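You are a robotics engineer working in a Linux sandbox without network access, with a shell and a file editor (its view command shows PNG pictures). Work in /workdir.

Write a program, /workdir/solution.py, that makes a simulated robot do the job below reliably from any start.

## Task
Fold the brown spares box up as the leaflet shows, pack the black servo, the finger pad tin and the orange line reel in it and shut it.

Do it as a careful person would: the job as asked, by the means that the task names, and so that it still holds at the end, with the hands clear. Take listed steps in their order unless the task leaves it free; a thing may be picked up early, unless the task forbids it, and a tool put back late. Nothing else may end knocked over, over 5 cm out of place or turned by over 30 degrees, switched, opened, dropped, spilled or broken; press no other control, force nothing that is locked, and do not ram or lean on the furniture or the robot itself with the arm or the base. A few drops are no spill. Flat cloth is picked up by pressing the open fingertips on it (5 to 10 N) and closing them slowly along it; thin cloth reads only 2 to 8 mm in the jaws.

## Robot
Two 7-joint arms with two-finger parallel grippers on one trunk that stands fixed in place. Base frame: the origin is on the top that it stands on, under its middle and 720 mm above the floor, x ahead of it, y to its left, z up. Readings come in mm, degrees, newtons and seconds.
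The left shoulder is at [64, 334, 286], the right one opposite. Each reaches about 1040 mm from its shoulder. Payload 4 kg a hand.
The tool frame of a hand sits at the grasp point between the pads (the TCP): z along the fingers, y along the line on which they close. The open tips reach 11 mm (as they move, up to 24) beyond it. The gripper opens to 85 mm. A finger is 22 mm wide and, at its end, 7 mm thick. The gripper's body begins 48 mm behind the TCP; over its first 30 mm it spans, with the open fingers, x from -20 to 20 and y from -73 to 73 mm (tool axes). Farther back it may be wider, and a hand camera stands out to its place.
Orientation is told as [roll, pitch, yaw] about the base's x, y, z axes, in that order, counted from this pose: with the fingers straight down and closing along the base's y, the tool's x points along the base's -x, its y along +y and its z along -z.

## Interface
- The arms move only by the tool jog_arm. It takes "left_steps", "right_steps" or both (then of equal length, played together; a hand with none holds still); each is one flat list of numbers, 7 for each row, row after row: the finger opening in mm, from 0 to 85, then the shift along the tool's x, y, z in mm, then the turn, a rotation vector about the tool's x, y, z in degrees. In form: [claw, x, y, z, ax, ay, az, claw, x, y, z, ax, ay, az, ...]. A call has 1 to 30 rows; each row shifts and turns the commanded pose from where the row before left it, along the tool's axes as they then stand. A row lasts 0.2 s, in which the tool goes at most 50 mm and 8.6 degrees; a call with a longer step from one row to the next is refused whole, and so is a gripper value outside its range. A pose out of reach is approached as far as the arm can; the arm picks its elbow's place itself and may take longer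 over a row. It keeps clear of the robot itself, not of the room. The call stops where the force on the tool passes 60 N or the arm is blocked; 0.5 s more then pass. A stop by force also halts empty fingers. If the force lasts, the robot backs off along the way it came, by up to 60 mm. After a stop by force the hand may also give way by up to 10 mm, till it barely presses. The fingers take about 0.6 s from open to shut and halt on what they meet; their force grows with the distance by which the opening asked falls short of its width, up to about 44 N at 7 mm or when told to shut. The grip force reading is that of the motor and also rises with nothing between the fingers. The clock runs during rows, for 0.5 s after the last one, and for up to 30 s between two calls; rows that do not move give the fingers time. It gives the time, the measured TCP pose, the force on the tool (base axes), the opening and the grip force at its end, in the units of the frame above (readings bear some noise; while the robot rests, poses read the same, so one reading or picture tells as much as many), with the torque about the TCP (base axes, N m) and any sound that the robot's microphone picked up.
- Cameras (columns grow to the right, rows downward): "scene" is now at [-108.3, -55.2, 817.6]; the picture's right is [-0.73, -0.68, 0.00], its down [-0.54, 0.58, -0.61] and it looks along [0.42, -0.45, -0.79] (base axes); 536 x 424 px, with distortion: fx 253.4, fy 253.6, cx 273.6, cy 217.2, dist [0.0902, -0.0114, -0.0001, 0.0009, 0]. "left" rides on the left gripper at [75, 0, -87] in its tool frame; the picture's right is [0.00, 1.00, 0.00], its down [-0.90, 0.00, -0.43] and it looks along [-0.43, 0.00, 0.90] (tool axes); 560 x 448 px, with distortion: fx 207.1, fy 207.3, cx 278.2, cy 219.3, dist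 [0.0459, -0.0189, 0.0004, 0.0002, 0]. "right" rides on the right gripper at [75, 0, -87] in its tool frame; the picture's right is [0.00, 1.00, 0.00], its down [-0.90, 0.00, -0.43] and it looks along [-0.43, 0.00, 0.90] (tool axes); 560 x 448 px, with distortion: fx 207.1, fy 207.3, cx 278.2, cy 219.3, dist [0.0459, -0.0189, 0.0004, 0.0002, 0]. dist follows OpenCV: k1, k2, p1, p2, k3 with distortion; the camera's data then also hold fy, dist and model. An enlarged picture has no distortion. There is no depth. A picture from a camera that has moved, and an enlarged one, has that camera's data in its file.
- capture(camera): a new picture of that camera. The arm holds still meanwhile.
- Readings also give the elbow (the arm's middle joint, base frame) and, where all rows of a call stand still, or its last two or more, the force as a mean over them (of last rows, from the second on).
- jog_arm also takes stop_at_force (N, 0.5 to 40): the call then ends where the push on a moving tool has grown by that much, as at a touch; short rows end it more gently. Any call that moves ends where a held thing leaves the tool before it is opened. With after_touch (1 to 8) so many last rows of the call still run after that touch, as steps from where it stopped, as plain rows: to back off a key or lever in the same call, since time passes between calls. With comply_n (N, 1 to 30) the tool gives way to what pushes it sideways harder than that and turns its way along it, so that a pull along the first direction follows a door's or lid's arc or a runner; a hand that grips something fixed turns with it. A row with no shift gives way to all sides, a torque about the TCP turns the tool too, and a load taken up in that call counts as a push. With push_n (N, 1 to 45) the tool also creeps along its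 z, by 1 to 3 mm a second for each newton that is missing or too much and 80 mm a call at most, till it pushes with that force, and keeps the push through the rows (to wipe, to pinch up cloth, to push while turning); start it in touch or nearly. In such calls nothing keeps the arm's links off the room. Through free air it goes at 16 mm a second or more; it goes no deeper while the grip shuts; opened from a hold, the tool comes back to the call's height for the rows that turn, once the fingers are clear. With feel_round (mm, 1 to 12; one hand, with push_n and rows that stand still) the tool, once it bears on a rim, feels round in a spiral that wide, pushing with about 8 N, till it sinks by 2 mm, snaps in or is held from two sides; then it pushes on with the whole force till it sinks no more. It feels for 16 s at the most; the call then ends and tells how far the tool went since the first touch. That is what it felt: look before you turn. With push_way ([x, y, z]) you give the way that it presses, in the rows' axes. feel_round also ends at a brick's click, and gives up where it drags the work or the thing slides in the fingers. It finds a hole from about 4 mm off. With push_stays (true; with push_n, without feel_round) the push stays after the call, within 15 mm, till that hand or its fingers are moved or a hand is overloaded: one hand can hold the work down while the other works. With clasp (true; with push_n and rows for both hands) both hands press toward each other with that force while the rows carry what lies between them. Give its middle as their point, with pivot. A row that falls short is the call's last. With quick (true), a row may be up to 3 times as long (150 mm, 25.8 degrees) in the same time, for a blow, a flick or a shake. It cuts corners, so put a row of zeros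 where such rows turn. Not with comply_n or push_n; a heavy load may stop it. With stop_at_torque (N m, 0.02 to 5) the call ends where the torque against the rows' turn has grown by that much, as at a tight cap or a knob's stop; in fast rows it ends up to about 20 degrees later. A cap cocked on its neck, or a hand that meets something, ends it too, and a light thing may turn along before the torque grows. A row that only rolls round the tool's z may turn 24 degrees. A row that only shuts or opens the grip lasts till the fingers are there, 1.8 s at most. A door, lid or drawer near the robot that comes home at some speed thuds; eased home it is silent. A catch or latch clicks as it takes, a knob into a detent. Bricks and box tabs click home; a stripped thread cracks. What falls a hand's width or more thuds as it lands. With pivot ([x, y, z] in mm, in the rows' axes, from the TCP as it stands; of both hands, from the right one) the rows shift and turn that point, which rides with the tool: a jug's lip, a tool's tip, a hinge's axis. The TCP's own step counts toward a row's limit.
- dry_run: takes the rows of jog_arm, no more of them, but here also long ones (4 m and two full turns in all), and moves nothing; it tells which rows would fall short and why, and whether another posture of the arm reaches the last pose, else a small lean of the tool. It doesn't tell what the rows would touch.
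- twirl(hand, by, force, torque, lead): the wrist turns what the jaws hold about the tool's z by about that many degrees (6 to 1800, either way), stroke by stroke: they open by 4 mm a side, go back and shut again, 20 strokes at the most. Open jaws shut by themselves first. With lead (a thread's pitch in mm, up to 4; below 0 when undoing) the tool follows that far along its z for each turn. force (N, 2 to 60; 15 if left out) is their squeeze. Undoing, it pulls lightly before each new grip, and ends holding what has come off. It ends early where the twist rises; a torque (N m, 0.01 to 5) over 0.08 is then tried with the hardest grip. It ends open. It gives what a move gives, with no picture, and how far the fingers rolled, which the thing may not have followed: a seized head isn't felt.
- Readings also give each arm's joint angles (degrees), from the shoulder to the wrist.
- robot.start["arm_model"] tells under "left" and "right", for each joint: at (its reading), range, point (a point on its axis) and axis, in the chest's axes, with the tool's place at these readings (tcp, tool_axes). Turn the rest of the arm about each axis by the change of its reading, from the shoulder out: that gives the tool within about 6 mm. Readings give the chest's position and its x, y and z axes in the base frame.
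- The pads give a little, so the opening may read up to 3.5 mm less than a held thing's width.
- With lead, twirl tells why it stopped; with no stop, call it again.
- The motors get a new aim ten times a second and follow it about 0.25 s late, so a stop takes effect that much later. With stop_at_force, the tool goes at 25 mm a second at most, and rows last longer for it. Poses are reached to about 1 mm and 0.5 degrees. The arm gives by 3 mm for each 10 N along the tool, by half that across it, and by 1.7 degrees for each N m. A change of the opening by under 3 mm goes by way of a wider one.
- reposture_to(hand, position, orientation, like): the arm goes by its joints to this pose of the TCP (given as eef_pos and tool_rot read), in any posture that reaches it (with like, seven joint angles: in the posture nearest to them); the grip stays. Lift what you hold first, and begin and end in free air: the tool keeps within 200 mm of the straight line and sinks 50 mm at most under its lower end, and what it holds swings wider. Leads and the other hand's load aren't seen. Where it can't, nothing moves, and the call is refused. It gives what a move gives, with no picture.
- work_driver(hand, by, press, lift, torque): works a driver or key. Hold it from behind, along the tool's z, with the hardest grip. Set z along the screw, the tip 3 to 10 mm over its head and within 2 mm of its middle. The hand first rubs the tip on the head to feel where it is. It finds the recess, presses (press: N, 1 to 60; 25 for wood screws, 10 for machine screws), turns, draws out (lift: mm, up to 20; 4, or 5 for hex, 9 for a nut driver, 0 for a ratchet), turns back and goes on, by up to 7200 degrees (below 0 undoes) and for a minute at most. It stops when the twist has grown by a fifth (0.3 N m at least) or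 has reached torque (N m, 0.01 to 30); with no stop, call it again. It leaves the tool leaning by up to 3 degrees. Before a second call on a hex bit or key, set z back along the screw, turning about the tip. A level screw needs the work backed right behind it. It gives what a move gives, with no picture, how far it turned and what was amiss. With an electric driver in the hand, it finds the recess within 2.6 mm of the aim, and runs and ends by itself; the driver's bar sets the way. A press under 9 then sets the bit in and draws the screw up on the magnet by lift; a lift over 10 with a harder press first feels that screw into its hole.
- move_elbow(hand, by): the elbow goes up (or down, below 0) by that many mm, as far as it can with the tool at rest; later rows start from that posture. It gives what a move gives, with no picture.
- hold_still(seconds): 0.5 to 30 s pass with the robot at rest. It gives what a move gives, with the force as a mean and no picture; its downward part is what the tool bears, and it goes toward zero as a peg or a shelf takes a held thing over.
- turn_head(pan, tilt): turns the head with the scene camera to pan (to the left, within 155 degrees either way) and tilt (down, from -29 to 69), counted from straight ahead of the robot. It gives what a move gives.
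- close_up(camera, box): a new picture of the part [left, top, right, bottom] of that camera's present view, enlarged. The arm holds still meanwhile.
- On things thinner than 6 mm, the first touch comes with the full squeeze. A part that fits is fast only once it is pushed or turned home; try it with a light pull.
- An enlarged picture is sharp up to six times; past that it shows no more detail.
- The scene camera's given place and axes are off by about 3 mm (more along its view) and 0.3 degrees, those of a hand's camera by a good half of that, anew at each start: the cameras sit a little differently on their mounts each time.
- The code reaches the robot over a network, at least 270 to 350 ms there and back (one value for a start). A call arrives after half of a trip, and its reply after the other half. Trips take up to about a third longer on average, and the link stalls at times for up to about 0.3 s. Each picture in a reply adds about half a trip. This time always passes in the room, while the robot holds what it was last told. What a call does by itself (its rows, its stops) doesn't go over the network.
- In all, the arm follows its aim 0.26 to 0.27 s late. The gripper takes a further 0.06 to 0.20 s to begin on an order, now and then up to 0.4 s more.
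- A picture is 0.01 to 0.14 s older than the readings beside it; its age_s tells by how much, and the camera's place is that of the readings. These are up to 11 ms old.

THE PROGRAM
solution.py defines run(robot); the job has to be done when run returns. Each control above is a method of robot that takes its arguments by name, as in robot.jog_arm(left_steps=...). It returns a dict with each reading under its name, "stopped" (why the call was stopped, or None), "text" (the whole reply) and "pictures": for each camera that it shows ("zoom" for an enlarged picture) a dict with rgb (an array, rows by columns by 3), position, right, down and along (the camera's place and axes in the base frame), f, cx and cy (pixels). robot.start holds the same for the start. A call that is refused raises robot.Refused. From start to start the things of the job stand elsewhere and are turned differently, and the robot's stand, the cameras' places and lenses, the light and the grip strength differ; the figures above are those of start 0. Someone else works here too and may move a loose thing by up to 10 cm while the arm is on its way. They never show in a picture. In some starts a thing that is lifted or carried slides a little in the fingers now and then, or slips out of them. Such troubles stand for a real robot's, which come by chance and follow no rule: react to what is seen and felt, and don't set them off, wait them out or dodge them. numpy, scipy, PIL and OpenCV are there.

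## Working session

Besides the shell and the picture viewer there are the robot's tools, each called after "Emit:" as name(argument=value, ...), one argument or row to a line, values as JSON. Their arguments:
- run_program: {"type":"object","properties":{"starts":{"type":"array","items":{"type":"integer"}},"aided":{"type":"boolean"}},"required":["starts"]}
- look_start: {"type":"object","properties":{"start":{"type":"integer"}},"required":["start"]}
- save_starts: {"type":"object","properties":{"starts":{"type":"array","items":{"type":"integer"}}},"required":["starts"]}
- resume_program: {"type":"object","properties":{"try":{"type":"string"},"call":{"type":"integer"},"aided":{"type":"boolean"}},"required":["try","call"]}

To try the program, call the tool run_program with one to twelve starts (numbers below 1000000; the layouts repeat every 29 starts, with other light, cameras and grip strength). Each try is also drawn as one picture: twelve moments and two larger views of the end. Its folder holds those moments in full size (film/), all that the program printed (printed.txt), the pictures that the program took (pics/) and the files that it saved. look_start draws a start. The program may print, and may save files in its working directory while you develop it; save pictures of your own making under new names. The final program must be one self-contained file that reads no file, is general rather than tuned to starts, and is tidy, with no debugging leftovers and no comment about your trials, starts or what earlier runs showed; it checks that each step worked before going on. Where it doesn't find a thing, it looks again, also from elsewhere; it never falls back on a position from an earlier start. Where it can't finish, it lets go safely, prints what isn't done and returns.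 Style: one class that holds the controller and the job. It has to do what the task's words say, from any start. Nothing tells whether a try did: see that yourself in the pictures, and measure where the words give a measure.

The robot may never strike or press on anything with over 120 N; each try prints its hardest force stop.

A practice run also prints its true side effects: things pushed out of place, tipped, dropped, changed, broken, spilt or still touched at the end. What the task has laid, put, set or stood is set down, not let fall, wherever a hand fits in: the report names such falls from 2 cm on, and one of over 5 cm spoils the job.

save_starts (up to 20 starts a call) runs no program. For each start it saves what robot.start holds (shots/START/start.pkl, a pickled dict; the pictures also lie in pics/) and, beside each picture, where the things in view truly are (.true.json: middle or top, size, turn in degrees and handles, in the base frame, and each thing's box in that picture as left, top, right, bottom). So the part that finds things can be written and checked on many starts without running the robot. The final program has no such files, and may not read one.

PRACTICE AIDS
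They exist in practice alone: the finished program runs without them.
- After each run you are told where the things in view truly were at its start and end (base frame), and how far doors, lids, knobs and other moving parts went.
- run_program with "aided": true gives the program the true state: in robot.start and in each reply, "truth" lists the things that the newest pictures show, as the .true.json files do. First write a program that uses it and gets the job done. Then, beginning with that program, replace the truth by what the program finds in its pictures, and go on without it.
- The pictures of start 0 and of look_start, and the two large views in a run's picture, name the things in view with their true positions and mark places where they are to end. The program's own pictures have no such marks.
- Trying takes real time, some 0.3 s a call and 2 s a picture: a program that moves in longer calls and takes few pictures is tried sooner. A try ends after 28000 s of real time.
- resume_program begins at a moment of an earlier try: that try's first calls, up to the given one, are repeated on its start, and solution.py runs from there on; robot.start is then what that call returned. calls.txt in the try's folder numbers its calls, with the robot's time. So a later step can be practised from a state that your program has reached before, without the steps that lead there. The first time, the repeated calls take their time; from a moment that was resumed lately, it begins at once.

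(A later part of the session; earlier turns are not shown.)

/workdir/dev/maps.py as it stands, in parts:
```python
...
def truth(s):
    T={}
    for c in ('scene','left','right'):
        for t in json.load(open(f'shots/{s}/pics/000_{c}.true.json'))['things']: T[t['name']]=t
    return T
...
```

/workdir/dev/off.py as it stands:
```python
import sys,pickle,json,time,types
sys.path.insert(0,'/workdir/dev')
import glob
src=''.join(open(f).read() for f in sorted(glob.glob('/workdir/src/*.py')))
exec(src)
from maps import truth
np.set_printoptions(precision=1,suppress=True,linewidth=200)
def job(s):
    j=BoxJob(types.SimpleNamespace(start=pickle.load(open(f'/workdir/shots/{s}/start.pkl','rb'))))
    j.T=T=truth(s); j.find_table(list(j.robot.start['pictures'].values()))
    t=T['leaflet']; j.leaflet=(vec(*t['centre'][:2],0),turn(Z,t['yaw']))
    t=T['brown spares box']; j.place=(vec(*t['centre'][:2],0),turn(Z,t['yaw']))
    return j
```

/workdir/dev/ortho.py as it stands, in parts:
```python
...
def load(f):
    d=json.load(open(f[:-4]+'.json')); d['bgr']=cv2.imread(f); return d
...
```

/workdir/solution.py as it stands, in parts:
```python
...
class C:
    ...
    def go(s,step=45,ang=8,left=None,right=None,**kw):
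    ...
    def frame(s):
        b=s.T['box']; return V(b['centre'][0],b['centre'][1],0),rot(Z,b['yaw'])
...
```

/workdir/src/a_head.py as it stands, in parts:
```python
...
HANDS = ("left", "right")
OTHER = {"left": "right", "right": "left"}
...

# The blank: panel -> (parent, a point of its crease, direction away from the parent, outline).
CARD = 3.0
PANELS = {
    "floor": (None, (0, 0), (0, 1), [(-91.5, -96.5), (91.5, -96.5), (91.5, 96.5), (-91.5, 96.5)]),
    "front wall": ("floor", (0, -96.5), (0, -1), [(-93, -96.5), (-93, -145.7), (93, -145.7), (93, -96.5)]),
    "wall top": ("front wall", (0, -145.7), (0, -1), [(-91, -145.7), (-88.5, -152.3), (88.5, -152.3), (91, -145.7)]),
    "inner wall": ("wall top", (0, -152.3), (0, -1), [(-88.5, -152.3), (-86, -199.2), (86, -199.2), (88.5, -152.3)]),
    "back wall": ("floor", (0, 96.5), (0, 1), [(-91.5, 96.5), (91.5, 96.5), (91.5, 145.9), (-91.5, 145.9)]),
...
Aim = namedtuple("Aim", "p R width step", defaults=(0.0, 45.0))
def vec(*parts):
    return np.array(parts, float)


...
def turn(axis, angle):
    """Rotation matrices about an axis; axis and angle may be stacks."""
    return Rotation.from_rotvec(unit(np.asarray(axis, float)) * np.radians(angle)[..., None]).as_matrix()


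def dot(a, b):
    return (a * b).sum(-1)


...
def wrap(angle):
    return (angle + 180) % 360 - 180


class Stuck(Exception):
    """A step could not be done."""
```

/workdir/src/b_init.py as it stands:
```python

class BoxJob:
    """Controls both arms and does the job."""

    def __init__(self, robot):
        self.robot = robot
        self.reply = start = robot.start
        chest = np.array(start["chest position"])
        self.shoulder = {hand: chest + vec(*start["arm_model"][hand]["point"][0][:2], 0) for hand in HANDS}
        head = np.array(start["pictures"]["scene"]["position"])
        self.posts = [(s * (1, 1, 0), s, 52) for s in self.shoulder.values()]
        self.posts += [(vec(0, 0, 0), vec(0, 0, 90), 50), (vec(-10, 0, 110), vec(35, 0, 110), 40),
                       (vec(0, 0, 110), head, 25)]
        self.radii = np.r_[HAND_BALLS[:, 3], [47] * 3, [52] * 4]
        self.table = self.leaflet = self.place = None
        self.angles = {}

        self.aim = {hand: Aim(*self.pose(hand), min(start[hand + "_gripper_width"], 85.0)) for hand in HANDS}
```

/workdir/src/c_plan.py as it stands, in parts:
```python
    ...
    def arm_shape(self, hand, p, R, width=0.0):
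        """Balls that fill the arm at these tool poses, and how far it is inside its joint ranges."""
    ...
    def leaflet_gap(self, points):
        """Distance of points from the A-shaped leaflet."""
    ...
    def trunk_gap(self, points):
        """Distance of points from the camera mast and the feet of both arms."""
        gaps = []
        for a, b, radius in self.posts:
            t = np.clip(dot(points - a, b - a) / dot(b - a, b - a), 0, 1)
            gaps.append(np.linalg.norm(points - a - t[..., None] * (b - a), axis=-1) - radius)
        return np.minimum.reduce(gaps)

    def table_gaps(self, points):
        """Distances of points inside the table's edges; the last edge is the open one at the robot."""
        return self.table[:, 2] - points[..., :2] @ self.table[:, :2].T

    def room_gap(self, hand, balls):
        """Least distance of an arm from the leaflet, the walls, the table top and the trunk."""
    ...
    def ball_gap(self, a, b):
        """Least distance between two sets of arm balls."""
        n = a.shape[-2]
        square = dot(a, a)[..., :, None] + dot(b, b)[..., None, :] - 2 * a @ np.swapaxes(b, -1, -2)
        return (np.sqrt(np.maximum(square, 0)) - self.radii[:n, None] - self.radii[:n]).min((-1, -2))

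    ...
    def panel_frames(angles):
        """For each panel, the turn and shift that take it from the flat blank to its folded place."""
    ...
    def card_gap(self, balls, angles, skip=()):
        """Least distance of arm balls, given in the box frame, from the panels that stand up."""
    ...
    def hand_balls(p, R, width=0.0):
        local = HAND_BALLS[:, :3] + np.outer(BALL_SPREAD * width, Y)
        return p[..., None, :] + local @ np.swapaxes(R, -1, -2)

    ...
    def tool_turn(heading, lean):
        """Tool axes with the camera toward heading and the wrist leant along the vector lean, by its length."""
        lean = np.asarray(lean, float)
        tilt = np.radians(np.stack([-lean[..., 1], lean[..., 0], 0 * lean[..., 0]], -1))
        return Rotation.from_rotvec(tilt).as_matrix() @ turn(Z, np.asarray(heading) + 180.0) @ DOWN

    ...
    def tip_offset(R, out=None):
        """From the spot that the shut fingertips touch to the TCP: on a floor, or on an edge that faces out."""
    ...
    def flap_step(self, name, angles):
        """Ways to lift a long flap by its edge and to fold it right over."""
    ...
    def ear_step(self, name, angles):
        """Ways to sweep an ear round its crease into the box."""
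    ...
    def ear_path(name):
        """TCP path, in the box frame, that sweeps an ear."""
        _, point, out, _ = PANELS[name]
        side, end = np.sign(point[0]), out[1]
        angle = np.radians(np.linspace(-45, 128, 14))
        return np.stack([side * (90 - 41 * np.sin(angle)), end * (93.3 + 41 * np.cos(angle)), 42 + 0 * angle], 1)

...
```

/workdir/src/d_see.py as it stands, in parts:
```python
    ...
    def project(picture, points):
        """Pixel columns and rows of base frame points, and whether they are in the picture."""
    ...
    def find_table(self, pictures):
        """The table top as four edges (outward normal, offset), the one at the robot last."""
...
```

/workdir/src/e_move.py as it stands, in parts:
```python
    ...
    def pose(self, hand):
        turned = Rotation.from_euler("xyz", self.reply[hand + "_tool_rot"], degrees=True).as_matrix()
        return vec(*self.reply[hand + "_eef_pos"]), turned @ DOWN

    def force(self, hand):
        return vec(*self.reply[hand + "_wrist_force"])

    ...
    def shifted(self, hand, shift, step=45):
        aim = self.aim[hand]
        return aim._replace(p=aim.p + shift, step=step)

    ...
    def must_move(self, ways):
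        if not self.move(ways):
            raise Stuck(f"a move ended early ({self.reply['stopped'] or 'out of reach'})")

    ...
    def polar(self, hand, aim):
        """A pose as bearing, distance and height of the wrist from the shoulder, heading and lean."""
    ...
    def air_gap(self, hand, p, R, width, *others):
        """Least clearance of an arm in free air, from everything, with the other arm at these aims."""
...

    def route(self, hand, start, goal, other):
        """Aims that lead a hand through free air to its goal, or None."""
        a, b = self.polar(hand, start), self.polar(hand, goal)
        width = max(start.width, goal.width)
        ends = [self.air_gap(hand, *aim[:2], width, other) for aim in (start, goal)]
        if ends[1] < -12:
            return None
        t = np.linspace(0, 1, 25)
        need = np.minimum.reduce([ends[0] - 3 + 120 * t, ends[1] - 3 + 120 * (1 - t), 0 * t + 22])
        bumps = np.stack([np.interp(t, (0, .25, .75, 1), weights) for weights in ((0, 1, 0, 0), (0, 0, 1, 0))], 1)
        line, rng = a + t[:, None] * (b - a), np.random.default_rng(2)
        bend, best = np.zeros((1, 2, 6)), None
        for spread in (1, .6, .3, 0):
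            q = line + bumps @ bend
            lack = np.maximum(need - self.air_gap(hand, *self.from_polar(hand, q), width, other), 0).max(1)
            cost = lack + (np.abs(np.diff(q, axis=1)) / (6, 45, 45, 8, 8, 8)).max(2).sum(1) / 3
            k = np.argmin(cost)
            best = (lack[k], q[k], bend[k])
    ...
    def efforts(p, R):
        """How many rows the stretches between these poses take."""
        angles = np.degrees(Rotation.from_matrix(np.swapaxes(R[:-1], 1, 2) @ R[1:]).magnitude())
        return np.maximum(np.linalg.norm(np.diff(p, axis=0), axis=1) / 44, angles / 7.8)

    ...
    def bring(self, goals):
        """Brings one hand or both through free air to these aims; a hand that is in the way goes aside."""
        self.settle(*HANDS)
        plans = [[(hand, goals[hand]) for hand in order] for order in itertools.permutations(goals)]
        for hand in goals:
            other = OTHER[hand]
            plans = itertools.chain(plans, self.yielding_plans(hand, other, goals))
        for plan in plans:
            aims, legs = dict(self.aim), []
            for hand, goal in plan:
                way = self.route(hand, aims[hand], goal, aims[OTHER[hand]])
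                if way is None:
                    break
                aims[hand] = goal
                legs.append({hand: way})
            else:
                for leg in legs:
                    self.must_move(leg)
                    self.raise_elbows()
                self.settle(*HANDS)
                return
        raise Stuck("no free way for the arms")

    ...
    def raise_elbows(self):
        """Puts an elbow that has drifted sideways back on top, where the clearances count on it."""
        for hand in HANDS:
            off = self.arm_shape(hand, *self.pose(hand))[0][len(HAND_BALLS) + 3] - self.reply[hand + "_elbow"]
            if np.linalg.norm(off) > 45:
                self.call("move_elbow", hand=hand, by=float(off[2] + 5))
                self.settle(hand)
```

```bash
cd /workdir; python - <<'E'
s=open('/workdir/src/e_move.py').read()
s=s.replace('''        if ends[1] < -12:
            return None
''','''        if ends[1] < -12 or self.arms_apart(hand, goal, other) < 2:
            return None
''')
s=s.replace('''    def route(self''','''    def arms_apart(self, hand, aim, other):
        return self.ball_gap(self.arm_shape(hand, *aim[:3])[0], self.arm_shape(OTHER[hand], *other[:3])[0])

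    def route(self''')
s=s.replace('''        plans = [[(hand, goals[hand]) for hand in order] for order in itertools.permutations(goals)]
''','''        plans = [[(hand, goals[hand]) for hand in order] for order in itertools.permutations(goals)
                 if len(order) == 2 or self.arms_apart(order[0], goals[order[0]], self.aim[OTHER[order[0]]]) > 70]
''')
open('/workdir/src/e_move.py','w').write(s)
s=open('/workdir/src/b_init.py').read()
s=s.replace("        self.angles = {}\n\n","        self.angles, self.items = {}, {}\n")
open('/workdir/src/b_init.py','w').write(s)
s=open('/workdir/src/a_head.py').read()
s=s.replace("# The blank: panel","""# The things to pack: name -> (width in the jaws, radius that it takes up, height).
ITEMS = {"black servo": (41.0, 34.0, 20.0), "finger pad tin": (49.0, 25.0, 19.0), "orange line reel": (50.0, 25.0, 19.0)}

# Newtons for each mm that a hand gives way, downward and sideways.
STIFF_DOWN, STIFF_SIDE = 2.4, 1.65

# The blank: panel""")
open('/workdir/src/a_head.py','w').write(s)
E
cat > src/f_carry.py <<'E'

    # ------------------------------------------------------------------ carrying the things

    def grip_poses(self, name, centres, headings, leans):
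        """Tool poses that hold a thing which stands at these places, and their clearances by hand."""
        R = turn(Z, headings + 180.0) @ turn(Y, leans) @ DOWN
        tilt = np.radians(np.abs(leans))
        p = centres + (4 + 9 * np.cos(tilt) + 11 * np.sin(tilt))[:, None] * Z - 12 * R[..., 2]
        width = ITEMS[name][0] + 16
        balls = self.hand_balls(p, R, width)
        near = np.full(len(p), 99.0)
        if self.angles:
            near = self.card_gap((balls - self.place[0]) @ self.place[1], self.angles)
        for other, (centre, _) in self.items.items():
            if other != name:
                away = np.linalg.norm((balls[:, :2] - centre)[..., :2], axis=-1).min(1)
                near = np.minimum(near, away - ITEMS[other][1] - 13)
        gaps = {}
        for hand in HANDS:
            shape, ease = self.arm_shape(hand, p[:, None] + np.outer((0, 75), Z), R[:, None], width)
            gaps[hand] = np.minimum(np.minimum(ease, self.room_gap(hand, shape)).min(1), 2 * near)
        return p, R, gaps

    def plan_carry(self, name, spots, costs):
        """The best hand and poses to take a thing and set it on one of these spots."""
        centre, yaw = self.items[name]
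        headings = yaw + np.arange(0, 360, 180 if "servo" in name else 20)
        spot, heading = np.array(list(itertools.product(range(len(spots)), np.arange(0, 360, 30)))).T
        best = (-9.0, None)
        for lean in (0, 15, -15, 30, -30):
            if best[0] > 20 - (lean / 10) ** 2:
                break
            p, R, take = self.grip_poses(name, centre, headings, lean + 0.0 * headings)
            q, Q, leave = self.grip_poses(name, spots[spot], heading, lean + 0.0 * heading)
            for hand in HANDS:
                i = np.argmax(np.minimum(take[hand], 60))
                scores = np.minimum(np.minimum(leave[hand], take[hand][i]), 30) - (lean / 10) ** 2
                j = np.argmax(scores - costs[spot])
                if scores[j] - costs[spot[j]] > best[0]:
                    turned = yaw + heading[j] - headings[i]
                    best = (scores[j] - costs[spot[j]], (hand, p[i], R[i], q[j], Q[j], (spots[spot[j]], turned)))
        if best[1] is None:
            raise Stuck(f"no way to carry the {name}")
        return best[1]

    def carry(self, name, spots, costs):
        hand, p, R, q, Q, end = self.plan_carry(name, spots, costs)
        width = ITEMS[name][0]
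        self.bring({hand: Aim(p + 75 * Z, R, 80)})
        self.must_move({hand: [Aim(p, R, 80, 25), Aim(p, R, width - 8), Aim(p, R, width - 8), Aim(p + 75 * Z, R, width - 8, 25)]})
        self.bring({hand: Aim(q + 75 * Z, Q, width - 8)})
        self.must_move({hand: [Aim(q + 8 * Z, Q, width - 8, 25), Aim(q, Q, width - 8, 4), Aim(q, Q, width + 14), Aim(q, Q, width + 14), Aim(q + 75 * Z, Q, width + 14, 25)]})
        self.items[name] = end
E
cat > src/g_drag.py <<'E'

    # ------------------------------------------------------------------ sliding the blank

    @staticmethod
    def as_slide(place):
        """A place of the box as x and y of the middle of the blank, and its turn."""
        origin, axes = place
        return vec(*(origin + 85 * axes[:, 1])[:2], np.degrees(np.arctan2(axes[1, 0], axes[0, 0])))

    @staticmethod
    def from_slide(q):
        axes = turn(Z, q[..., 2].ravel()).reshape(*q.shape[:-1], 3, 3)
        return q * (1, 1, 0) - 85 * axes[..., 1], axes

    def rim(self, angles, spacing=30):
        """Points along the edges of all panels, in the box frame."""
        points = []
        for name, (R, t) in self.panel_frames(angles).items():
            outline = np.array([(x, y, CARD / 2) for x, y in PANELS[name][3]])
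            for a, b in zip(outline, np.roll(outline, 1, 0)):
                points += list(np.linspace(a, b, int(np.linalg.norm(b - a) / spacing) + 1, endpoint=False) @ R.T + t)
        return np.array(points)

    def blank_gap(self, q, rim):
        """Least distance of the blank, at these slide places, from the leaflet, the table's edges and the trunk."""
        origin, axes = self.from_slide(q)
        points = origin[..., None, :] + rim @ np.swapaxes(axes, -1, -2)
        trunk = self.trunk_gap(points)
        trunk = np.where(rim[:, 2] > 5, trunk, np.maximum(trunk, 12 + trunk / 12))
        return np.minimum.reduce([self.leaflet_gap(points), self.table_gaps(points).min(-1), trunk]).min(-1)

    def slide_path(self, start, goal):
        """Slide places that lead the blank to its goal, clear of the room, and how much clearance they lack."""
        rim, t, rng = self.rim(self.angles, 45), np.linspace(0, 1, 25), np.random.default_rng(3)
        ends = self.blank_gap(np.array([start, goal]), rim)
        need = np.minimum.reduce([ends[0] - 2 + 80 * t, ends[1] - 2 + 80 * (1 - t), 0 * t + 25])
        bumps = np.stack([np.interp(t, (0, .25, .75, 1), weights) for weights in ((0, 1, 0, 0), (0, 0, 1, 0))], 1)
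        line, bend = start + t[:, None] * (goal - start), np.zeros((1, 2, 3))
        for spread in (1, .5, .25, 0):
            q = line + bumps @ bend
            lack = np.maximum(need - self.blank_gap(q, rim), 0).max(1)
            k = np.argmin(lack + np.linalg.norm(np.diff(q, axis=1) * (1, 1, 3), axis=2).sum(1) / 25)
            if lack[k] < 1:
                break
            noise = rng.normal(size=(60, 1, 3)) + .6 * rng.normal(size=(60, 2, 3))
            noise[0] = 0
            bend = bend[k] + spread * noise * (45, 45, 10)
        return q[k], lack[k]

    def drag_poses(self, hand, path):
        """Ways for a hand to press on the blank all along a path: spots, poses, shapes and how far each gets."""
        spots = [(x, y, CARD) for x in (-40, 0, 40) for y in (-55, 0, 55, 190, 235, 280)]
        styles = list(itertools.product((-110, -55, 0, 55, 110), (-34, -17, 0, 17, 34), (-22, 0, 22)))
        which = np.array(list(itertools.product(range(len(spots)), range(len(styles)))))
        spot, style = np.array(spots)[which[:, 0]], np.array(styles, float)[which[:, 1]]
        style_turn = self.tool_turn(style[:, 0], style[:, 1:])
        origin, axes = self.from_slide(path)
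        at = origin + np.einsum("kij,nj->nki", axes, spot)
        span = at - self.shoulder[hand]
        bearing = np.degrees(np.arctan2(span[..., 1], span[..., 0]))
        R = turn(Z, bearing.ravel()).reshape(*bearing.shape, 3, 3) @ style_turn[:, None]
        p = at + self.tip_offset(R)
        gets, alive = np.zeros(len(p), int), np.arange(len(p))
        margin = np.full(len(p), 25.0)
        for k in range(len(path)):
            balls, ease = self.arm_shape(hand, p[alive, k][:, None] + np.outer((0, 60), Z), R[alive, k][:, None])
            gap = np.minimum(ease, self.room_gap(hand, balls)).min(1)
            gap = np.minimum(gap, self.card_gap((balls[:, 0, :14] - origin[k]) @ axes[k], self.angles) - 12)
            alive, gap = alive[gap > 2], gap[gap > 2]
            gets[alive], margin[alive] = k, np.minimum(margin[alive], gap)
            if not len(alive):
                break
        worth = 30 * gets + margin - (np.hypot(*style[:, 1:].T) / 10) ** 2
        keep = np.concatenate([group[np.argsort(-worth[group])[:4]] for group in np.split(np.arange(len(p)), len(spots))])
        keep = keep[gets[keep] > 0]
        return dict(spot=spot[keep], p=p[keep], R=R[keep], gets=gets[keep], worth=worth[keep] - 30 * gets[keep])

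    def plan_drag(self, path):
        """For each hand that takes part, its poses along as much of the path as can be done in one go."""
        ways = {hand: self.drag_poses(hand, path) for hand in HANDS}
        left, right = ways["left"], ways["right"]
        best = (0, None)
        if len(left["p"]) and len(right["p"]):
            lever = np.linalg.norm(left["spot"][:, None] - right["spot"], axis=-1)
            gets = np.minimum(left["gets"][:, None], right["gets"]) * (lever > 150)
            worth = 30 * gets + np.minimum(left["worth"][:, None], right["worth"]) + lever / 20
            for i, j in zip(*np.unravel_index(np.argsort(-worth, axis=None)[:150], worth.shape)):
                apart = self.ball_gap(self.arm_shape("left", left["p"][i], left["R"][i])[0],
                                      self.arm_shape("right", right["p"][j], right["R"][j])[0])
                k = min(gets[i, j], np.argmax(np.r_[apart < 25, True]) - 1)
                if k > best[0]:
                    best = (k, {"left": i, "right": j})
        for hand, way in ways.items():
            level = np.argmax(np.r_[np.abs(path[:, 2] - path[0, 2]) > 2.5, True]) - 1
            if len(way["p"]):
                gets = np.minimum(way["gets"], level)
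                i = np.argmax(30 * gets + way["worth"] - np.abs(way["spot"][:, 1] - 85) / 20)
                if gets[i] >= max(best[0], 1):
                    best = (gets[i], {hand: i})
        if best[1] is None:
            return 0, None
        return best[0], {hand: (ways[hand]["p"][i, :best[0] + 1], ways[hand]["R"][i, :best[0] + 1])
                         for hand, i in best[1].items()}

    def drag(self, poses, force=10.0, speed=14):
        """Presses the blank with the fingertips and slides it through these poses."""
        self.bring({hand: Aim(p[0] + 65 * Z, R[0]) for hand, (p, R) in poses.items()})
        sunk = force / STIFF_DOWN * Z
        self.must_move({hand: [Aim(p[0] + 8 * Z, R[0], 0, 30), Aim(p[0] - sunk, R[0], 0, 5)]
                        for hand, (p, R) in poses.items()})
        effort = np.max([np.maximum(self.efforts(p, R), np.linalg.norm(np.diff(p, axis=0), axis=1) / speed)
                         for p, R in poses.values()], 0)
        ways = {hand: [] for hand in poses}
        for hand, (p, R) in poses.items():
            short = (force - self.force(hand)[2]) / STIFF_DOWN
            p = p - sunk - np.clip(short, -3, 3) * Z
            for k, count in enumerate(np.ceil(effort)):
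                ways[hand].append(Aim(p[k + 1], R[k + 1], 0, np.linalg.norm(p[k + 1] - (p[k] if k else self.aim[hand].p)) / count + .01))
        self.must_move(ways)
        self.must_move({hand: [self.shifted(hand, 12 * Z, 6), self.shifted(hand, 75 * Z)] for hand in poses})

    def slide_to(self, goal, close=10.0):
        """Slides the blank to a slide place, in as many goes as it takes."""
        for _ in range(9):
            now = self.as_slide(self.place)
            goal = goal + (0, 0, wrap(goal[2] - now[2]) + now[2] - goal[2])
            if np.linalg.norm((goal - now) * (1, 1, 4)) < close:
                return
            path = self.slide_path(now, goal)[0]
            length = np.r_[0, np.cumsum(np.linalg.norm(np.diff(path, axis=0) * (1, 1, 3), axis=1))]
            marks = np.linspace(0, min(length[-1], 260), int(min(length[-1], 260) / 28) + 2)
            path = np.stack([np.interp(marks, length, column) for column in path.T], 1)
            count, poses = self.plan_drag(path)
            if poses is None:
                path[:, 2] = path[0, 2]
                count, poses = self.plan_drag(path)
            if poses is None:
                raise Stuck("the blank cannot be slid to where both hands reach it")
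            self.drag(poses)
            self.place = self.from_slide(path[count])
            self.find_box()
E
cat > src/h_fold.py <<'E'

    # ------------------------------------------------------------------ folding

    def take_up(self, step, first):
        """Chooses how to do a step here, brings both hands to it and presses the card down with one of them."""
        score, hand, i, j = self.rate_step(step, self.place)
        if hand is None or score < -15:
            raise Stuck("the hands cannot both reach the card")
        origin, axes = self.place
        R, held = axes @ step["push"]["R"][i], Aim(origin + axes @ step["hold"]["p"][j], axes @ step["hold"]["R"][j])
        start = origin + axes @ step["push"]["p"][i, first]
        self.bring({hand: Aim(start, R), OTHER[hand]: held._replace(p=held.p + 65 * Z)})
        return hand, R, origin + axes @ step["push"].get("spot", step["push"]["p"][:, 0])[i], held

    def press(self, hand, held, force, more=None):
        """Presses on the card with that force, while the other hand goes through more aims."""
        way = [held._replace(p=held.p + 6 * Z, step=30), held._replace(p=held.p - force / STIFF_DOWN * Z, step=6)]
        self.must_move({hand: way, **({OTHER[hand]: more} if more else {})})
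        short = force - self.force(hand)[2]
        if abs(short) > .15 * force + 2:
            self.must_move({hand: [self.shifted(hand, -np.clip(short / STIFF_DOWN, -8, 8) * Z, 3)]})

    def lift_off(self, *hands):
        self.must_move({hand: [self.aim[hand]._replace(p=self.aim[hand].p * (1, 1, 0) + z * Z, step=step)
                               for z, step in ((max(self.aim[hand].p[2], 0) + 25, 13), (100, 30))] for hand in hands})

    def fold_flap(self, name, most, squeeze=18.0):
        """Lifts a flap by the friction on its edge, then pushes it over as far as most."""
        step = self.flap_step(name, self.angles)
        hand, R, spot, held = self.take_up(step, 1)
        holder, depth, out = OTHER[hand], step["depth"], self.place[1] @ vec(*PANELS[name][2], 0)
        crease = spot + self.tip_offset(R, out)

        def at(r, z, speed=45):
            return Aim(crease + r * out + z * Z, R, 0, speed)

        self.press(holder, held, 38, [at(depth + 10, 6, 30), at(depth + 8, .8, 4)])
        self.note("down", hand, holder)
        low = .8 - (self.pose(hand)[0] - crease)[2]
        give, rest = squeeze / STIFF_SIDE, self.aim[holder]
        self.must_move({hand: [at(depth, .8 + low, 4), at(depth - give, .8 + low, 3)],
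                        holder: [rest, rest, self.shifted(holder, give * out, 3)]})
        self.note("push", hand, holder)
        edge = dot(self.pose(hand)[0] - crease, out)
        crease = crease + (edge - depth) * out + low * Z
        give = edge - depth + give
        angles = np.radians(np.arange(2, 45, 2))
        self.must_move({hand: [at(depth * np.cos(a) - give - give * (np.cos(a) - 1), .8 + (depth - .4 * give) * np.sin(a)) for a in angles]})
        self.note("arc", hand, holder)
        radius = depth - 11
        top = .8 + (depth - .4 * give) * np.sin(angles[-1])
        self.must_move({hand: [at(0, top + 3, 4)], holder: [rest._replace(step=2)]})
        self.note("upright", hand, holder)
        last = np.radians(180 - most)
        way = [at(-radius * np.cos(a), min(top + 3, radius * np.sin(a) + 1)) for a in np.linspace(1.45, last, 9)]
        self.must_move({hand: way})
        self.note("over", hand, holder)
        self.lift_off(hand, holder)
        self.angles[name] = 90
        self.note("done", hand, holder)

    def sweep_ear(self, name):
        step = self.ear_step(name, self.angles)
        hand, R, _, held = self.take_up(step, 0)
        path = self.place[0] + self.ear_path(name) @ self.place[1].T
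        self.press(OTHER[hand], held, 15, [Aim(path[0], R, 0, 20)])
        self.must_move({hand: [Aim(p, R) for p in path[1:]]})
        self.note("swept", hand, OTHER[hand])
        self.lift_off(*HANDS)
        self.angles[name] = 75
        self.note("done", hand, OTHER[hand])
E
cat > dev/devjob.py <<'E'


import builtins, time, pickle, traceback, os
np.set_printoptions(precision=1, suppress=True, linewidth=220)
_log = open('log.txt', 'w')
def print(*a): builtins.print(*a, file=_log, flush=True)
SHORT = lambda n: ''.join(w[0] for w in n.split()).upper() if ' ' in n else n


class Dev(BoxJob):
    def __init__(self, robot, first=None):
        self.T = {}
        start = robot.start
        if first is not None:
            class R0: pass
            r0 = R0(); r0.start = {**first, **{k: v for k, v in start.items() if k != 'pictures'}}
            BoxJob.__init__(self, r0); self.robot = robot
        else:
            BoxJob.__init__(self, robot)
        self.upd(start)

    def upd(self, r):
        for t in r.get('truth', []) or []:
            self.T[t['name'].replace('brown spares box', '').strip() or 'box'] = t

    def call(self, name, **a):
        r = getattr(self.robot, name)(**a)
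        if 'left_eef_pos' in r: self.reply = r
        self.upd(r)
        if r.get('stopped'): print('STOP', name, r['stopped'][:90])
        if name == 'move_elbow': print('elbow', a, r['left_joint angles'], r['right_joint angles'])
        return r

    def true_place(self):
        b = self.T['box']; o = vec(*b['centre'][:2], 0); yaw = b['yaw']
        t = self.T.get('lid flap')
        if t and abs(self.T['lid']['now']) < 3 and abs(self.T['back wall']['now']) < 3:
            d = vec(*t['pivot']) - o; yaw += wrap(np.degrees(np.arctan2(d[1], d[0])) - 90 - yaw)
        return o, turn(Z, yaw)

    def find_box(self):
        self.call('capture', camera='scene')
        was = self.as_slide(self.place) if self.place else None
        self.place = self.true_place()
        print('box', self.reply['time'], self.as_slide(self.place), 'expected', was)

    def truths(self):
        t = self.T['leaflet']; self.leaflet = (vec(*t['centre'][:2], 0), turn(Z, t['yaw']))
        self.place = self.true_place()
        for n in ITEMS:
            if n in self.T: self.items[n] = (vec(*self.T[n]['centre'][:2], self.T[n]['foot_top_z'][0]), self.T[n]['yaw'])

    def ang(self):
        return ' '.join(f"{SHORT(k)}{round(v['now'])}" for k, v in self.T.items() if 'now' in v and abs(v['now']) > 1.5)

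    def note(self, tag, *hands):
        o, B = self.place; to, tB = self.true_place()
        s = f"{self.reply['time']:.0f} {tag}:"
        for h in hands:
            p, R = self.pose(h); tip = p + 24.2 * R[:, 2]
            s += f" {h[0]} tip{(tip - o) @ B} e{np.round((p - self.aim[h].p) @ B).astype(int)} F{np.round(self.force(h) @ B).astype(int)}"
            if self.aim[h].width: s += f" w{self.reply[h + '_gripper_width']}/{self.reply[h + '_grip_force']}"
        snd = [l for l in self.reply['text'].split('\n') if 'sound' in l.lower() or 'click' in l.lower() or 'thud' in l.lower()]
        print(s, '|', self.ang(), '| box', np.round((to - o) @ B)[:2], round(np.degrees(np.arcsin((B.T @ tB)[1, 0])), 1), self.T['box']['tilt'] or '', *snd)

    def snap(self, pt=(0, 0, 20), half=55):
        d = self.scene; o, B = self.place
        u, v, _ = self.project(d, o + B @ vec(*pt))
        self.call('close_up', camera='scene', box=[int(max(0, u - half)), int(max(0, v - half * .8)), int(min(535, u + half)), int(min(423, v + half * .8))])

    def look_at(self, p):
        d = p - vec(0, 0, 815)
        self.call('turn_head', pan=float(np.degrees(np.arctan2(d[1], d[0]))), tilt=float(min(68, np.degrees(np.arctan2(-d[2], np.hypot(*d[:2]) + 100)))))
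        self.scene = self.call('capture', camera='scene')['pictures']['scene']

    def rate_step(self, step, place, enough=-99.0):
        r = BoxJob.rate_step(self, step, place, enough)
        if enough == -99 and r[1]:
            R = step['push']['R'][r[2]]; H = step['hold']['R'][r[3]]
            print('  plan', round(r[0]), r[1], 'push x', R[:, 0], 'z', R[:, 2], step['push']['p'][r[2], 0], 'hold', step['hold']['spot'][r[3]], 'x', H[:, 0], 'z', H[:, 2])
        return r
E
cat > dev/mk.sh <<'E'
#!/bin/bash
# mk.sh eN : build experiment
cd /workdir; cat src/*.py dev/devjob.py dev/$1.py > solution.py; python -m py_compile solution.py
E
chmod +x dev/mk.sh
cat > dev/e8.py <<'E'
def run(robot):
    j = Dev(robot)
    try:
        j.find_table(list(robot.start['pictures'].values())); j.truths()
        j.raise_elbows()
        j.carry('orange line reel', vec((330, -360, 0), (360, -350, 0)), vec(0, 0))
        j.carry('finger pad tin', vec((150, -90, 0), (170, -170, 0),(420,-340,0)), vec(0, 0,0)) if False else None
        j.look_at(vec(350, 50, 0))
        j.slide_to(j.as_slide((vec(425, -90, 0), turn(Z, 42))))
        for n in ('right side', 'left side'):
            j.fold_flap(n, 161); j.snap(); j.find_box()
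        for n in ('right front ear', 'left front ear', 'right back ear', 'left back ear'):
            j.sweep_ear(n)
        j.snap()
    except Exception:
        print(traceback.format_exc())
E
dev/mk.sh e8
cat > dev/fake.py <<'E'
"""kinematic fake robot for dry tests: python dev/fake.py START"""
import sys,pickle,json,os,copy,numpy as np
sys.path.insert(0,'/workdir/dev')
from maps import truth
from scipy.spatial.transform import Rotation as Rot
DOWN=np.diag([-1.,1,-1])
class Fake:
    class Refused(Exception): pass
    def __init__(s,n):
        s.start=pickle.load(open(f'/workdir/shots/{n}/start.pkl','rb')); s.start['truth']=list(truth(n).values()); s.r=dict(s.start); s.r.pop('truth'); s.job=None
    def jog_arm(s,**a):
        s.r=dict(s.r)
        for h in ('left','right'):
            if h+'_steps' in a:
                rows=np.array(a[h+'_steps']).reshape(-1,7); assert len(rows)<=30
                p=np.array(s.r[h+'_eef_pos'],float); R=Rot.from_euler('xyz',s.r[h+'_tool_rot'],degrees=True).as_matrix()@DOWN
                for r in rows:
                    assert np.linalg.norm(r[1:4])<=50 and np.linalg.norm(r[4:])<=8.6 and 0<=r[0]<=85,r
                    p=p+R@r[1:4]; R=R@Rot.from_rotvec(np.radians(r[4:])).as_matrix()
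                s.r[h+'_eef_pos']=list(p); s.r[h+'_tool_rot']=list(Rot.from_matrix(R@DOWN).as_euler('xyz',degrees=True)); s.r[h+'_gripper_width']=r[0]
        s.r['time']+=.9+.2*len(rows); return s.r
    def __getattr__(s,n): return lambda **a:s.r
if __name__=='__main__':
    os.chdir('/tmp'); g={}; exec(open('/workdir/solution.py').read(),g)
    D=g['Dev']; D.find_box=lambda s:g['print']('box',s.reply['time'],s.as_slide(s.place)); D.raise_elbows=lambda s:None
    import time; t=time.time(); g['run'](Fake(int(sys.argv[1]))); print(open('log.txt').read()[-6000:],time.time()-t)
E
python dev/fake.py 17 | grep -v 'down:\|push:\|arc:\|upright:\|over:\|swept:'
```

```text
Traceback (most recent call last):
  File "/workdir/dev/fake.py", line 26, in <module>
    import time; t=time.time(); g['run'](Fake(int(sys.argv[1]))); print(open('log.txt').read()[-6000:],time.time()-t)
                                         ~~~~^^^^^^^^^^^^^^^^^^
  File "/workdir/dev/fake.py", line 10, in __init__
    s.start=pickle.load(open(f'/workdir/shots/{n}/start.pkl','rb')); s.start['truth']=list(truth(n).values()); s.r=dict(s.start); s.r.pop('truth'); s.job=None
                                                                                           ~~~~~^^^
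  File "/workdir/dev/maps.py", line 8, in truth
    for t in json.load(open(f'shots/{s}/pics/000_{c}.true.json'))['things']: T[t['name']]=t
                       ~~~~^^^^^^^^^^^^^^^^^^^^^^^^^^^^^^^^^^^^^
FileNotFoundError: [Errno 2] No such file or directory: 'shots/17/pics/000_scene.true.json'
```

```bash
cd /workdir; sed -i "s#open(f'shots/#open(f'/workdir/shots/#" dev/maps.py; python dev/fake.py 17 | grep -v 'down:\|push:\|arc:\|upright:\|over:\|swept:'
```

```text
box 40.7 [289.  120.8  12.1]
box 50.300000000000004 [368.1 -26.8  12.1]
box 57.50000000000001 [368.1 -26.8  12.1]
box 64.7 [368.1 -26.8  12.1]
box 71.9 [368.1 -26.8  12.1]
box 79.10000000000001 [368.1 -26.8  12.1]
box 86.30000000000001 [368.1 -26.8  12.1]
box 93.50000000000001 [368.1 -26.8  12.1]
box 100.70000000000002 [368.1 -26.8  12.1]
  plan 15 left push x [ 1. -0. -0.] z [-0.  -0.2 -1. ] [164.1  65.   26.2] hold [-63.5  60.    3. ] x [-1.  -0.  -0.2] z [ 0.2 -0.3 -0.9]
132 done: l tip[55.5 60.  76.3] e[0 0 0] F[0 0 0] r tip[-63.5  60.   77.3] e[0 0 0] F[0 0 0] |  | box [-41. 417.] 4.9 
box 131.50000000000003 [368.1 -26.8  12.1]
  plan 21 left push x [-1. -0. -0.] z [ 0.  -0.2 -1. ] [-164.1  -25.    26.2] hold [ 33.5 -30.    3. ] x [ 1.   0.1 -0.3] z [-0.3  0.4 -0.9]
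162 done: l tip[-55.5 -30.   76.3] e[0 0 0] F[0 0 0] r tip[ 33.5 -30.   78.5] e[0 0 0] F[0 0 0] |  | box [-41. 417.] 4.9 
box 161.8 [368.1 -26.8  12.1]
  plan 34 right push x [0. 1. 0.] z [ 0.  0. -1.] [ 119.  -122.3   87. ] hold [-45.  70.   3.] x [-0.7 -0.7  0. ] z [ 0. -0. -1.]
176 done: r tip[ 57.7 -68.1  75.8] e[0 0 0] F[0 0 0] l tip[-45.   70.   75.8] e[0 0 0] F[0 0 0] |  | box [-41. 417.] 4.9 
  plan 33 right push x [ 0.7 -0.7 -0.2] z [-0.2  0.  -1. ] [-119.  -122.3   87. ] hold [45. 70.  3.] x [ 0.7  0.7 -0.1] z [-0.  -0.1 -1. ]
195 done: r tip[-63.1 -68.1  76.4] e[0 0 0] F[0 0 0] l tip[45. 70. 76.] e[0 0 0] F[0 0 0] |  | box [-41. 417.] 4.9 
  plan 32 left push x [ 0.7 -0.7  0. ] z [ 0.  0. -1.] [119.  122.3  87. ] hold [  0. -70.   3.] x [ 0.7 -0.7 -0.3] z [-0.3  0.1 -1. ]
209 done: l tip[57.7 68.1 75.8] e[0 0 0] F[0 0 0] r tip[ -0.  -70.   76.9] e[0 0 0] F[0 0 0] |  | box [-41. 417.] 4.9 
  plan 32 left push x [-1.  0.  0.] z [ 0.  0. -1.] [-119.   122.3   87. ] hold [  0. -70.   3.] x [ 0.7 -0.7 -0.3] z [-0.3  0.1 -1. ]
223 done: l tip[-57.7  68.1  75.8] e[0 0 0] F[0 0 0] r tip[ -0.  -70.   76.9] e[0 0 0] F[0 0 0] |  | box [-41. 417.] 4.9 
 23.02284026145935
```

```bash
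cd /workdir; cat > /tmp/t.py <<'E'
import sys; sys.path.insert(0,'dev')
from off import *
j=job(17)
path=np.linspace((368.1,-26.8,12.1),(368,-27,42),5)
print(j.slide_path(path[0],path[-1]))
t=time.time()
for h in HANDS:
    w=j.drag_poses(h,path); print(h,w['gets'],w['worth'].round())
print(time.time()-t)
print(j.plan_drag(path)[0],time.time()-t)
E
python /tmp/t.py | tail -22
```

```text
       [345.3, -23.1,  22.6],
       [344.2, -21.6,  23.7],
       [343.1, -20.2,  24.8],
       [342. , -18.8,  25.9],
       [340.9, -17.3,  27. ],
       [339.8, -15.9,  28. ],
       [338.6, -14.5,  29.1],
       [337.5, -13. ,  30.2],
       [336.4, -11.6,  31.3],
       [335.3, -10.1,  32.4],
       [340.8, -13. ,  34. ],
       [346.2, -15.8,  35.6],
       [351.7, -18.6,  37.2],
       [357.1, -21.4,  38.8],
       [362.6, -24.2,  40.4],
       [368. , -27. ,  42. ]]), np.float64(0.0))
left [4 4 4 4 4 4 4 4 4 4 4 4 4 4 4 4 4 4 4 4 4 4 4 4 4 4 4 4 4 4 4 4 4 4 4 4 4 4 4 4 4 4 4 4 4 4 4 4 4 4 4 4 4 4 4 4 4 4 4 4 4 4 4 4 4 4 4 4 4 4 4 4] [25. 25. 25. 25. 25. 25. 25. 25. 25. 25. 25. 25. 25. 25. 25. 25. 22. 22. 22. 22. 22. 22. 22. 22. 25. 25. 25. 25. 25. 25. 25. 25. 25. 25. 25. 25. 25. 25. 25. 25. 22. 22. 22. 22. 22. 22. 22. 22. 25.
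 25. 25. 25. 25. 25. 25. 25. 25. 25. 25. 25. 25. 25. 25. 25. 22. 22. 22. 21. 20. 20. 20. 20.]
right [4 4 4 4 4 4 4 4 4 4 4 4 4 4 4 4 4 4 4 4 4 4 4 4 4 4 4 4 4 4 4 4 4 4 4 4 4 4 4 4 4 4 4 4 4 4 4 4 4 4 4 4 4 4 4 4 4 4 4 4 4 4 4 4 4 4 4 4 4 4 4 4] [25. 25. 25. 25. 25. 25. 25. 25. 25. 25. 25. 25. 25. 25. 25. 25. 25. 25. 25. 25. 25. 25. 25. 25. 25. 25. 25. 25. 25. 25. 25. 25. 25. 25. 25. 25. 25. 25. 25. 25. 25. 25. 25. 25. 25. 25. 25. 25. 25.
 25. 25. 25. 25. 25. 25. 25. 25. 25. 25. 25. 25. 25. 25. 25. 25. 25. 25. 21. 25. 25. 25. 25.]
0.523653507232666
0 1.218280553817749
```

```bash
cd /workdir; python - <<'E'
s=open('/workdir/src/g_drag.py').read()
a=s.index("            lever = np.linalg.norm"); b=s.index("        for hand, way in ways.items():")
s=s[:a]+'''            lever = np.linalg.norm(left["spot"][:, None] - right["spot"], axis=-1)
            gets = np.minimum(left["gets"][:, None], right["gets"]) * (lever > 150)
            shapes = [self.arm_shape(hand, way["p"], way["R"])[0] for hand, way in ways.items()]
            for k in range(gets.max() + 1):
                i, j = np.nonzero(gets >= max(k, 1))
                near = self.ball_gap(shapes[0][i, k], shapes[1][j, k]) < 25
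                gets[i[near], j[near]] = max(k - 1, 0)
            worth = 30 * gets + np.minimum(left["worth"][:, None], right["worth"]) + lever / 20
            i, j = np.unravel_index(np.argmax(worth * (gets > 0)), worth.shape)
            if gets[i, j]:
                best = (gets[i, j], {"left": i, "right": j})
'''+s[b:]
s=s.replace('''        need = np.minimum.reduce([ends[0] - 2 + 80 * t, ends[1] - 2 + 80 * (1 - t), 0 * t + 25])
''','''        rise = np.linalg.norm((goal - start) * (1, 1, 3)) / 8
        need = np.minimum.reduce([ends[0] - 2 + rise * t, ends[1] - 2 + rise * (1 - t), 0 * t + 25])
''')
open('/workdir/src/g_drag.py','w').write(s)
s=open('/workdir/src/e_move.py').read()
s=s.replace('''        need = np.minimum.reduce([ends[0] - 3 + 120 * t, ends[1] - 3 + 120 * (1 - t), 0 * t + 22])
''','''        rise = 5 * (np.abs(b - a) / (6, 45, 45, 8, 8, 8)).max()
        need = np.minimum.reduce([ends[0] - 3 + rise * t, ends[1] - 3 + rise * (1 - t), 0 * t + 22])
''')
open('/workdir/src/e_move.py','w').write(s)
E
dev/mk.sh e8; python dev/fake.py 17 | grep -v 'down:\|push:\|arc:\|upright:\|over:\|swept:\|done:'
```

```text
box 41.900000000000006 [286.4 125.    4.2]
box 54.00000000000001 [368.1 -26.8  42. ]
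  plan 21 right push x [ 1.  0. -0.] z [-0.   0.2 -1. ] [164.1  25.   26.2] hold [-63.5  30.    3. ] x [-0.7 -0.7  0.1] z [ 0.2 -0.3 -0.9]
box 79.50000000000001 [368.1 -26.8  42. ]
  plan 17 right push x [-1.  0. -0.] z [ 0.   0.2 -1. ] [-164.1  -65.    26.2] hold [ 48.5 -60.    3. ] x [ 1.  -0.  -0.1] z [-0.1 -0.4 -0.9]
box 108.20000000000002 [368.1 -26.8  42. ]
  plan 15 left push x [-1.  -0.  -0.2] z [ 0.2 -0.2 -0.9] [ 119.  -122.3   87. ] hold [-45.  35.   3.] x [1.  0.  0.2] z [ 0.2 -0.4 -0.9]
  plan 35 right push x [0. 1. 0.] z [ 0.  0. -1.] [-119.  -122.3   87. ] hold [45. 70.  3.] x [ 0.7 -0.7 -0.1] z [-0.1  0.  -1. ]
  plan 31 left push x [-1.   0.  -0.2] z [ 0.2  0.  -1. ] [119.  122.3  87. ] hold [  0. -70.   3.] x [-0.7 -0.7 -0.3] z [ 0.2  0.2 -1. ]
  plan 33 left push x [-0.7  0.7  0. ] z [ 0.  0. -1.] [-119.   122.3   87. ] hold [  0. -70.   3.] x [ 0.7  0.7 -0. ] z [-0.1  0.1 -1. ]
 10.395699739456177
```

```bash
cd /workdir; python - <<'E'
s=open('dev/e8.py').read()
s=s.replace("j.carry('finger pad tin', vec((150, -90, 0), (170, -170, 0),(420,-340,0)), vec(0, 0,0)) if False else None","j.carry('finger pad tin', vec((180, -210, 0),(200,-230,0)), vec(0, 0))")
open('dev/e8.py','w').write(s)
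E
dev/mk.sh e8; python dev/fake.py 17 | tail -3
```

```text
Stuck: no free way for the arms

 2.7560653686523438
```

Emit:
run_program(
  starts=[17],
  aided=true,
)

```text
start 17: the program ran to its end; ended at 24 s after 8 calls; force stops 0; side effects: none; picture: runs/020_start17/film.png
truly, at the start (base frame, mm): brown spares box middle [259.0, 289.0, 2.0], turned 17.0 degrees; black servo middle [91.0, -174.0, 10.0], turned -64.0 degrees; brown spares box inside top [258.0, 291.0, 3.0], turned 17.0 degrees; finger pad tin middle [96.0, 142.0, 10.0], turned 12.0 degrees; orange line reel middle [238.0, -94.0, 10.0], turned 108.0 degrees; leaflet middle [530.0, 357.0, 133.0], turned -88.0 degrees; brown spares box right lid wing middle [288.0, 551.0, 2.0], turned to 0.0 degrees (shut 90.0, open 0.0); brown spares box inner wall middle [311.0, 121.0, 2.0], turned to 0.0 degrees (shut 90.0, open 0.0); brown spares box right back ear middle [333.0, 439.0, 2.0], turned to 0.0 degrees (shut 90.0, open 0.0); brown spares box wall top middle [303.0, 147.0, 2.0], turned to -0.0 degrees (shut 90.0, open 0.0); brown spares box front wall middle [295.0, 173.0, 2.0], turned to -0.0 degrees (shut 90.0, open 0.0); brown spares box right front ear middle [406.0, 207.0, 2.0], turned to -0.0 degrees (shut 90.0, open 0.0); brown spares box left front ear middle [185.0, 138.0, 2.0], turned to -0.0 degrees (shut 90.0, open 0.0); brown spares box right side middle [370.0, 324.0, 2.0], turned to 0.0 degrees (shut 90.0, open 0.0); brown spares box lid middle [188.0, 516.0, 2.0], turned to 0.0 degrees (shut 90.0, open 0.0); brown spares box back wall middle [223.0, 405.0, 2.0], turned to -0.0 degrees (shut 90.0, open 0.0)
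truly, at the end (base frame, mm): brown spares box middle [259.0, 289.0, 2.0], turned 17.0 degrees; black servo middle [91.0, -174.0, 10.0], turned -64.0 degrees; brown spares box inside top [258.0, 291.0, 3.0], turned 17.0 degrees; finger pad tin middle [96.0, 142.0, 10.0], turned 12.0 degrees; brown spares box left side middle [148.0, 255.0, 2.0], turned to 0.0 degrees (shut 90.0, open 0.0); brown spares box left front ear middle [185.0, 138.0, 2.0], turned to -0.0 degrees (shut 90.0, open 0.0); brown spares box front wall middle [295.0, 173.0, 2.0], turned to -0.0 degrees (shut 90.0, open 0.0); brown spares box wall top middle [303.0, 147.0, 2.0], turned to -0.0 degrees (shut 90.0, open 0.0); brown spares box inner wall middle [311.0, 121.0, 2.0], turned to 0.0 degrees (shut 90.0, open 0.0); brown spares box back wall middle [223.0, 405.0, 2.0], turned to -0.0 degrees (shut 90.0, open 0.0); brown spares box left lid wing middle [86.0, 487.0, 2.0], turned to 0.0 degrees (shut 90.0, open 0.0)
truly, parts that move: brown spares box right lid wing turns from 90 (shut) to 0 (open) degrees: 0 at the start, 0 to 0 on the way, 0 at the end; brown spares box inner wall turns from 90 (shut) to 0 (open) degrees: 0 at the start, 0 to 0 on the way, 0 at the end; brown spares box right back ear turns from 90 (shut) to 0 (open) degrees: 0 at the start, 0 to 0 on the way, 0 at the end; brown spares box wall top turns from 90 (shut) to 0 (open) degrees: -0 at the start, -0 to -0 on the way, -0 at the end; brown spares box front wall turns from 90 (shut) to 0 (open) degrees: -0 at the start, -0 to -0 on the way, -0 at the end; brown spares box right front ear turns from 90 (shut) to 0 (open) degrees: -0 at the start, -0 to -0 on the way, -0 at the end; brown spares box left front ear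 turns from 90 (shut) to 0 (open) degrees: -0 at the start, -0 to -0 on the way, -0 at the end; brown spares box right side turns from 90 (shut) to 0 (open) degrees: 0 at the start, 0 to 0 on the way, 0 at the end
```

```bash
cd /workdir; cat $(ls -d runs/*|tail -1)/log.txt
```

```text
elbow {'hand': 'left', 'by': 9.0612212949884} [-21.6, 20.9, 14.4, 80.9, -5.2, 78.8, -143.9] [49.7, 21.9, 3.3, 75.0, -1.3, 83.1, 133.5]
elbow {'hand': 'left', 'by': 39.90834287772668} [48.9, 49.9, -9.1, 77.7, -13.9, 75.4, -37.9] [94.0, 26.8, -2.0, 84.6, 0.8, 68.8, 70.2]
Traceback (most recent call last):
  File "solution.py", line 903, in run
    j.carry('finger pad tin', vec((180, -210, 0),(200,-230,0)), vec(0, 0))
    ~~~~~~~^^^^^^^^^^^^^^^^^^^^^^^^^^^^^^^^^^^^^^^^^^^^^^^^^^^^^^^^^^^^^^^
  File "solution.py", line 596, in carry
    self.bring({hand: Aim(p + 75 * Z, R, 80)})
    ~~~~~~~~~~^^^^^^^^^^^^^^^^^^^^^^^^^^^^^^^^
  File "solution.py", line 535, in bring
    raise Stuck("no free way for the arms")
<run_path>.Stuck: no free way for the arms
```

```bash
cd /workdir; python - <<'E'
s=open('dev/devjob.py').read()
s+='''
    def route(self, hand, start, goal, other):
        w = BoxJob.route(self, hand, start, goal, other)
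        if getattr(self, 'verbose', 0): print('   route', hand, self.polar(hand, start), '->', self.polar(hand, goal), goal.p, w and len(w), round(float(self.air_gap(hand, *goal[:3], other))))
        return w
'''
open('dev/devjob.py','w').write(s)
E
sed -i 's/    j = Dev(robot)$/    j = Dev(robot); j.verbose=1/' dev/e8.py; dev/mk.sh e8; python dev/fake.py 17 | head -30; cat runs/020*/calls.txt
```

```text
   route right [ 47.8 470.2 352.3 132.2  -0.   -0. ] -> [ 96. 480. 260.  70.  -0.  -0.] [  9.8 147.3 236.2] 10 30
   route left [ 31.2 457.9 331.4 148.8  -0.   -0. ] -> [-53.8 567.   85.   41.8  22.4  20. ] [243.9 -95.2 102.7] 25 40
   route right [ 96. 480. 260.  70.  -0.  -0.] -> [ 96. 480. 260.  70.  -0.  -0.] [  9.8 147.3 236.2] 1 30
   route left [-53.8 567.   85.   41.8  22.4  20. ] -> [-60.  599.6  85.  150.  -26.   15. ] [ 360.  -344.   102.7] 14 30
   route right [ 96. 480. 260.  70.  -0.  -0.] -> [ 36. 480. 260.  -0.  -0.  -0.] [448.3 -48.  236.2] None 49
   route right [ 96. 480. 260.  70.  -0.  -0.] -> [ 36. 480. 350.  70.  -0.  -0.] [448.3 -48.  326.2] None 25
   route right [ 96. 480. 260.  70.  -0.  -0.] -> [ 24. 480. 350.  70.  -0.  -0.] [ 498.5 -134.9  326.2] None 18
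   route right [ 96. 480. 260.  70.  -0.  -0.] -> [ 12. 480. 170.  70.  -0.  -0.] [ 529.5 -230.3  146.2] None 16
   route right [ 96. 480. 260.  70.  -0.  -0.] -> [120. 480. 170.  70.  -0.  -0.] [-180.    85.6  146.2] None -7
Traceback (most recent call last):
  File "<string>", line 908, in run
  File "<string>", line 596, in carry
  File "<string>", line 535, in bring
Stuck: no free way for the arms

 2.917407512664795
1 1.9 s move_elbow
2 5.2 s jog_arm
3 11.0 s jog_arm
4 13.1 s move_elbow
5 16.3 s jog_arm
6 17.4 s jog_arm
7 21.0 s jog_arm
8 24.2 s jog_arm
```

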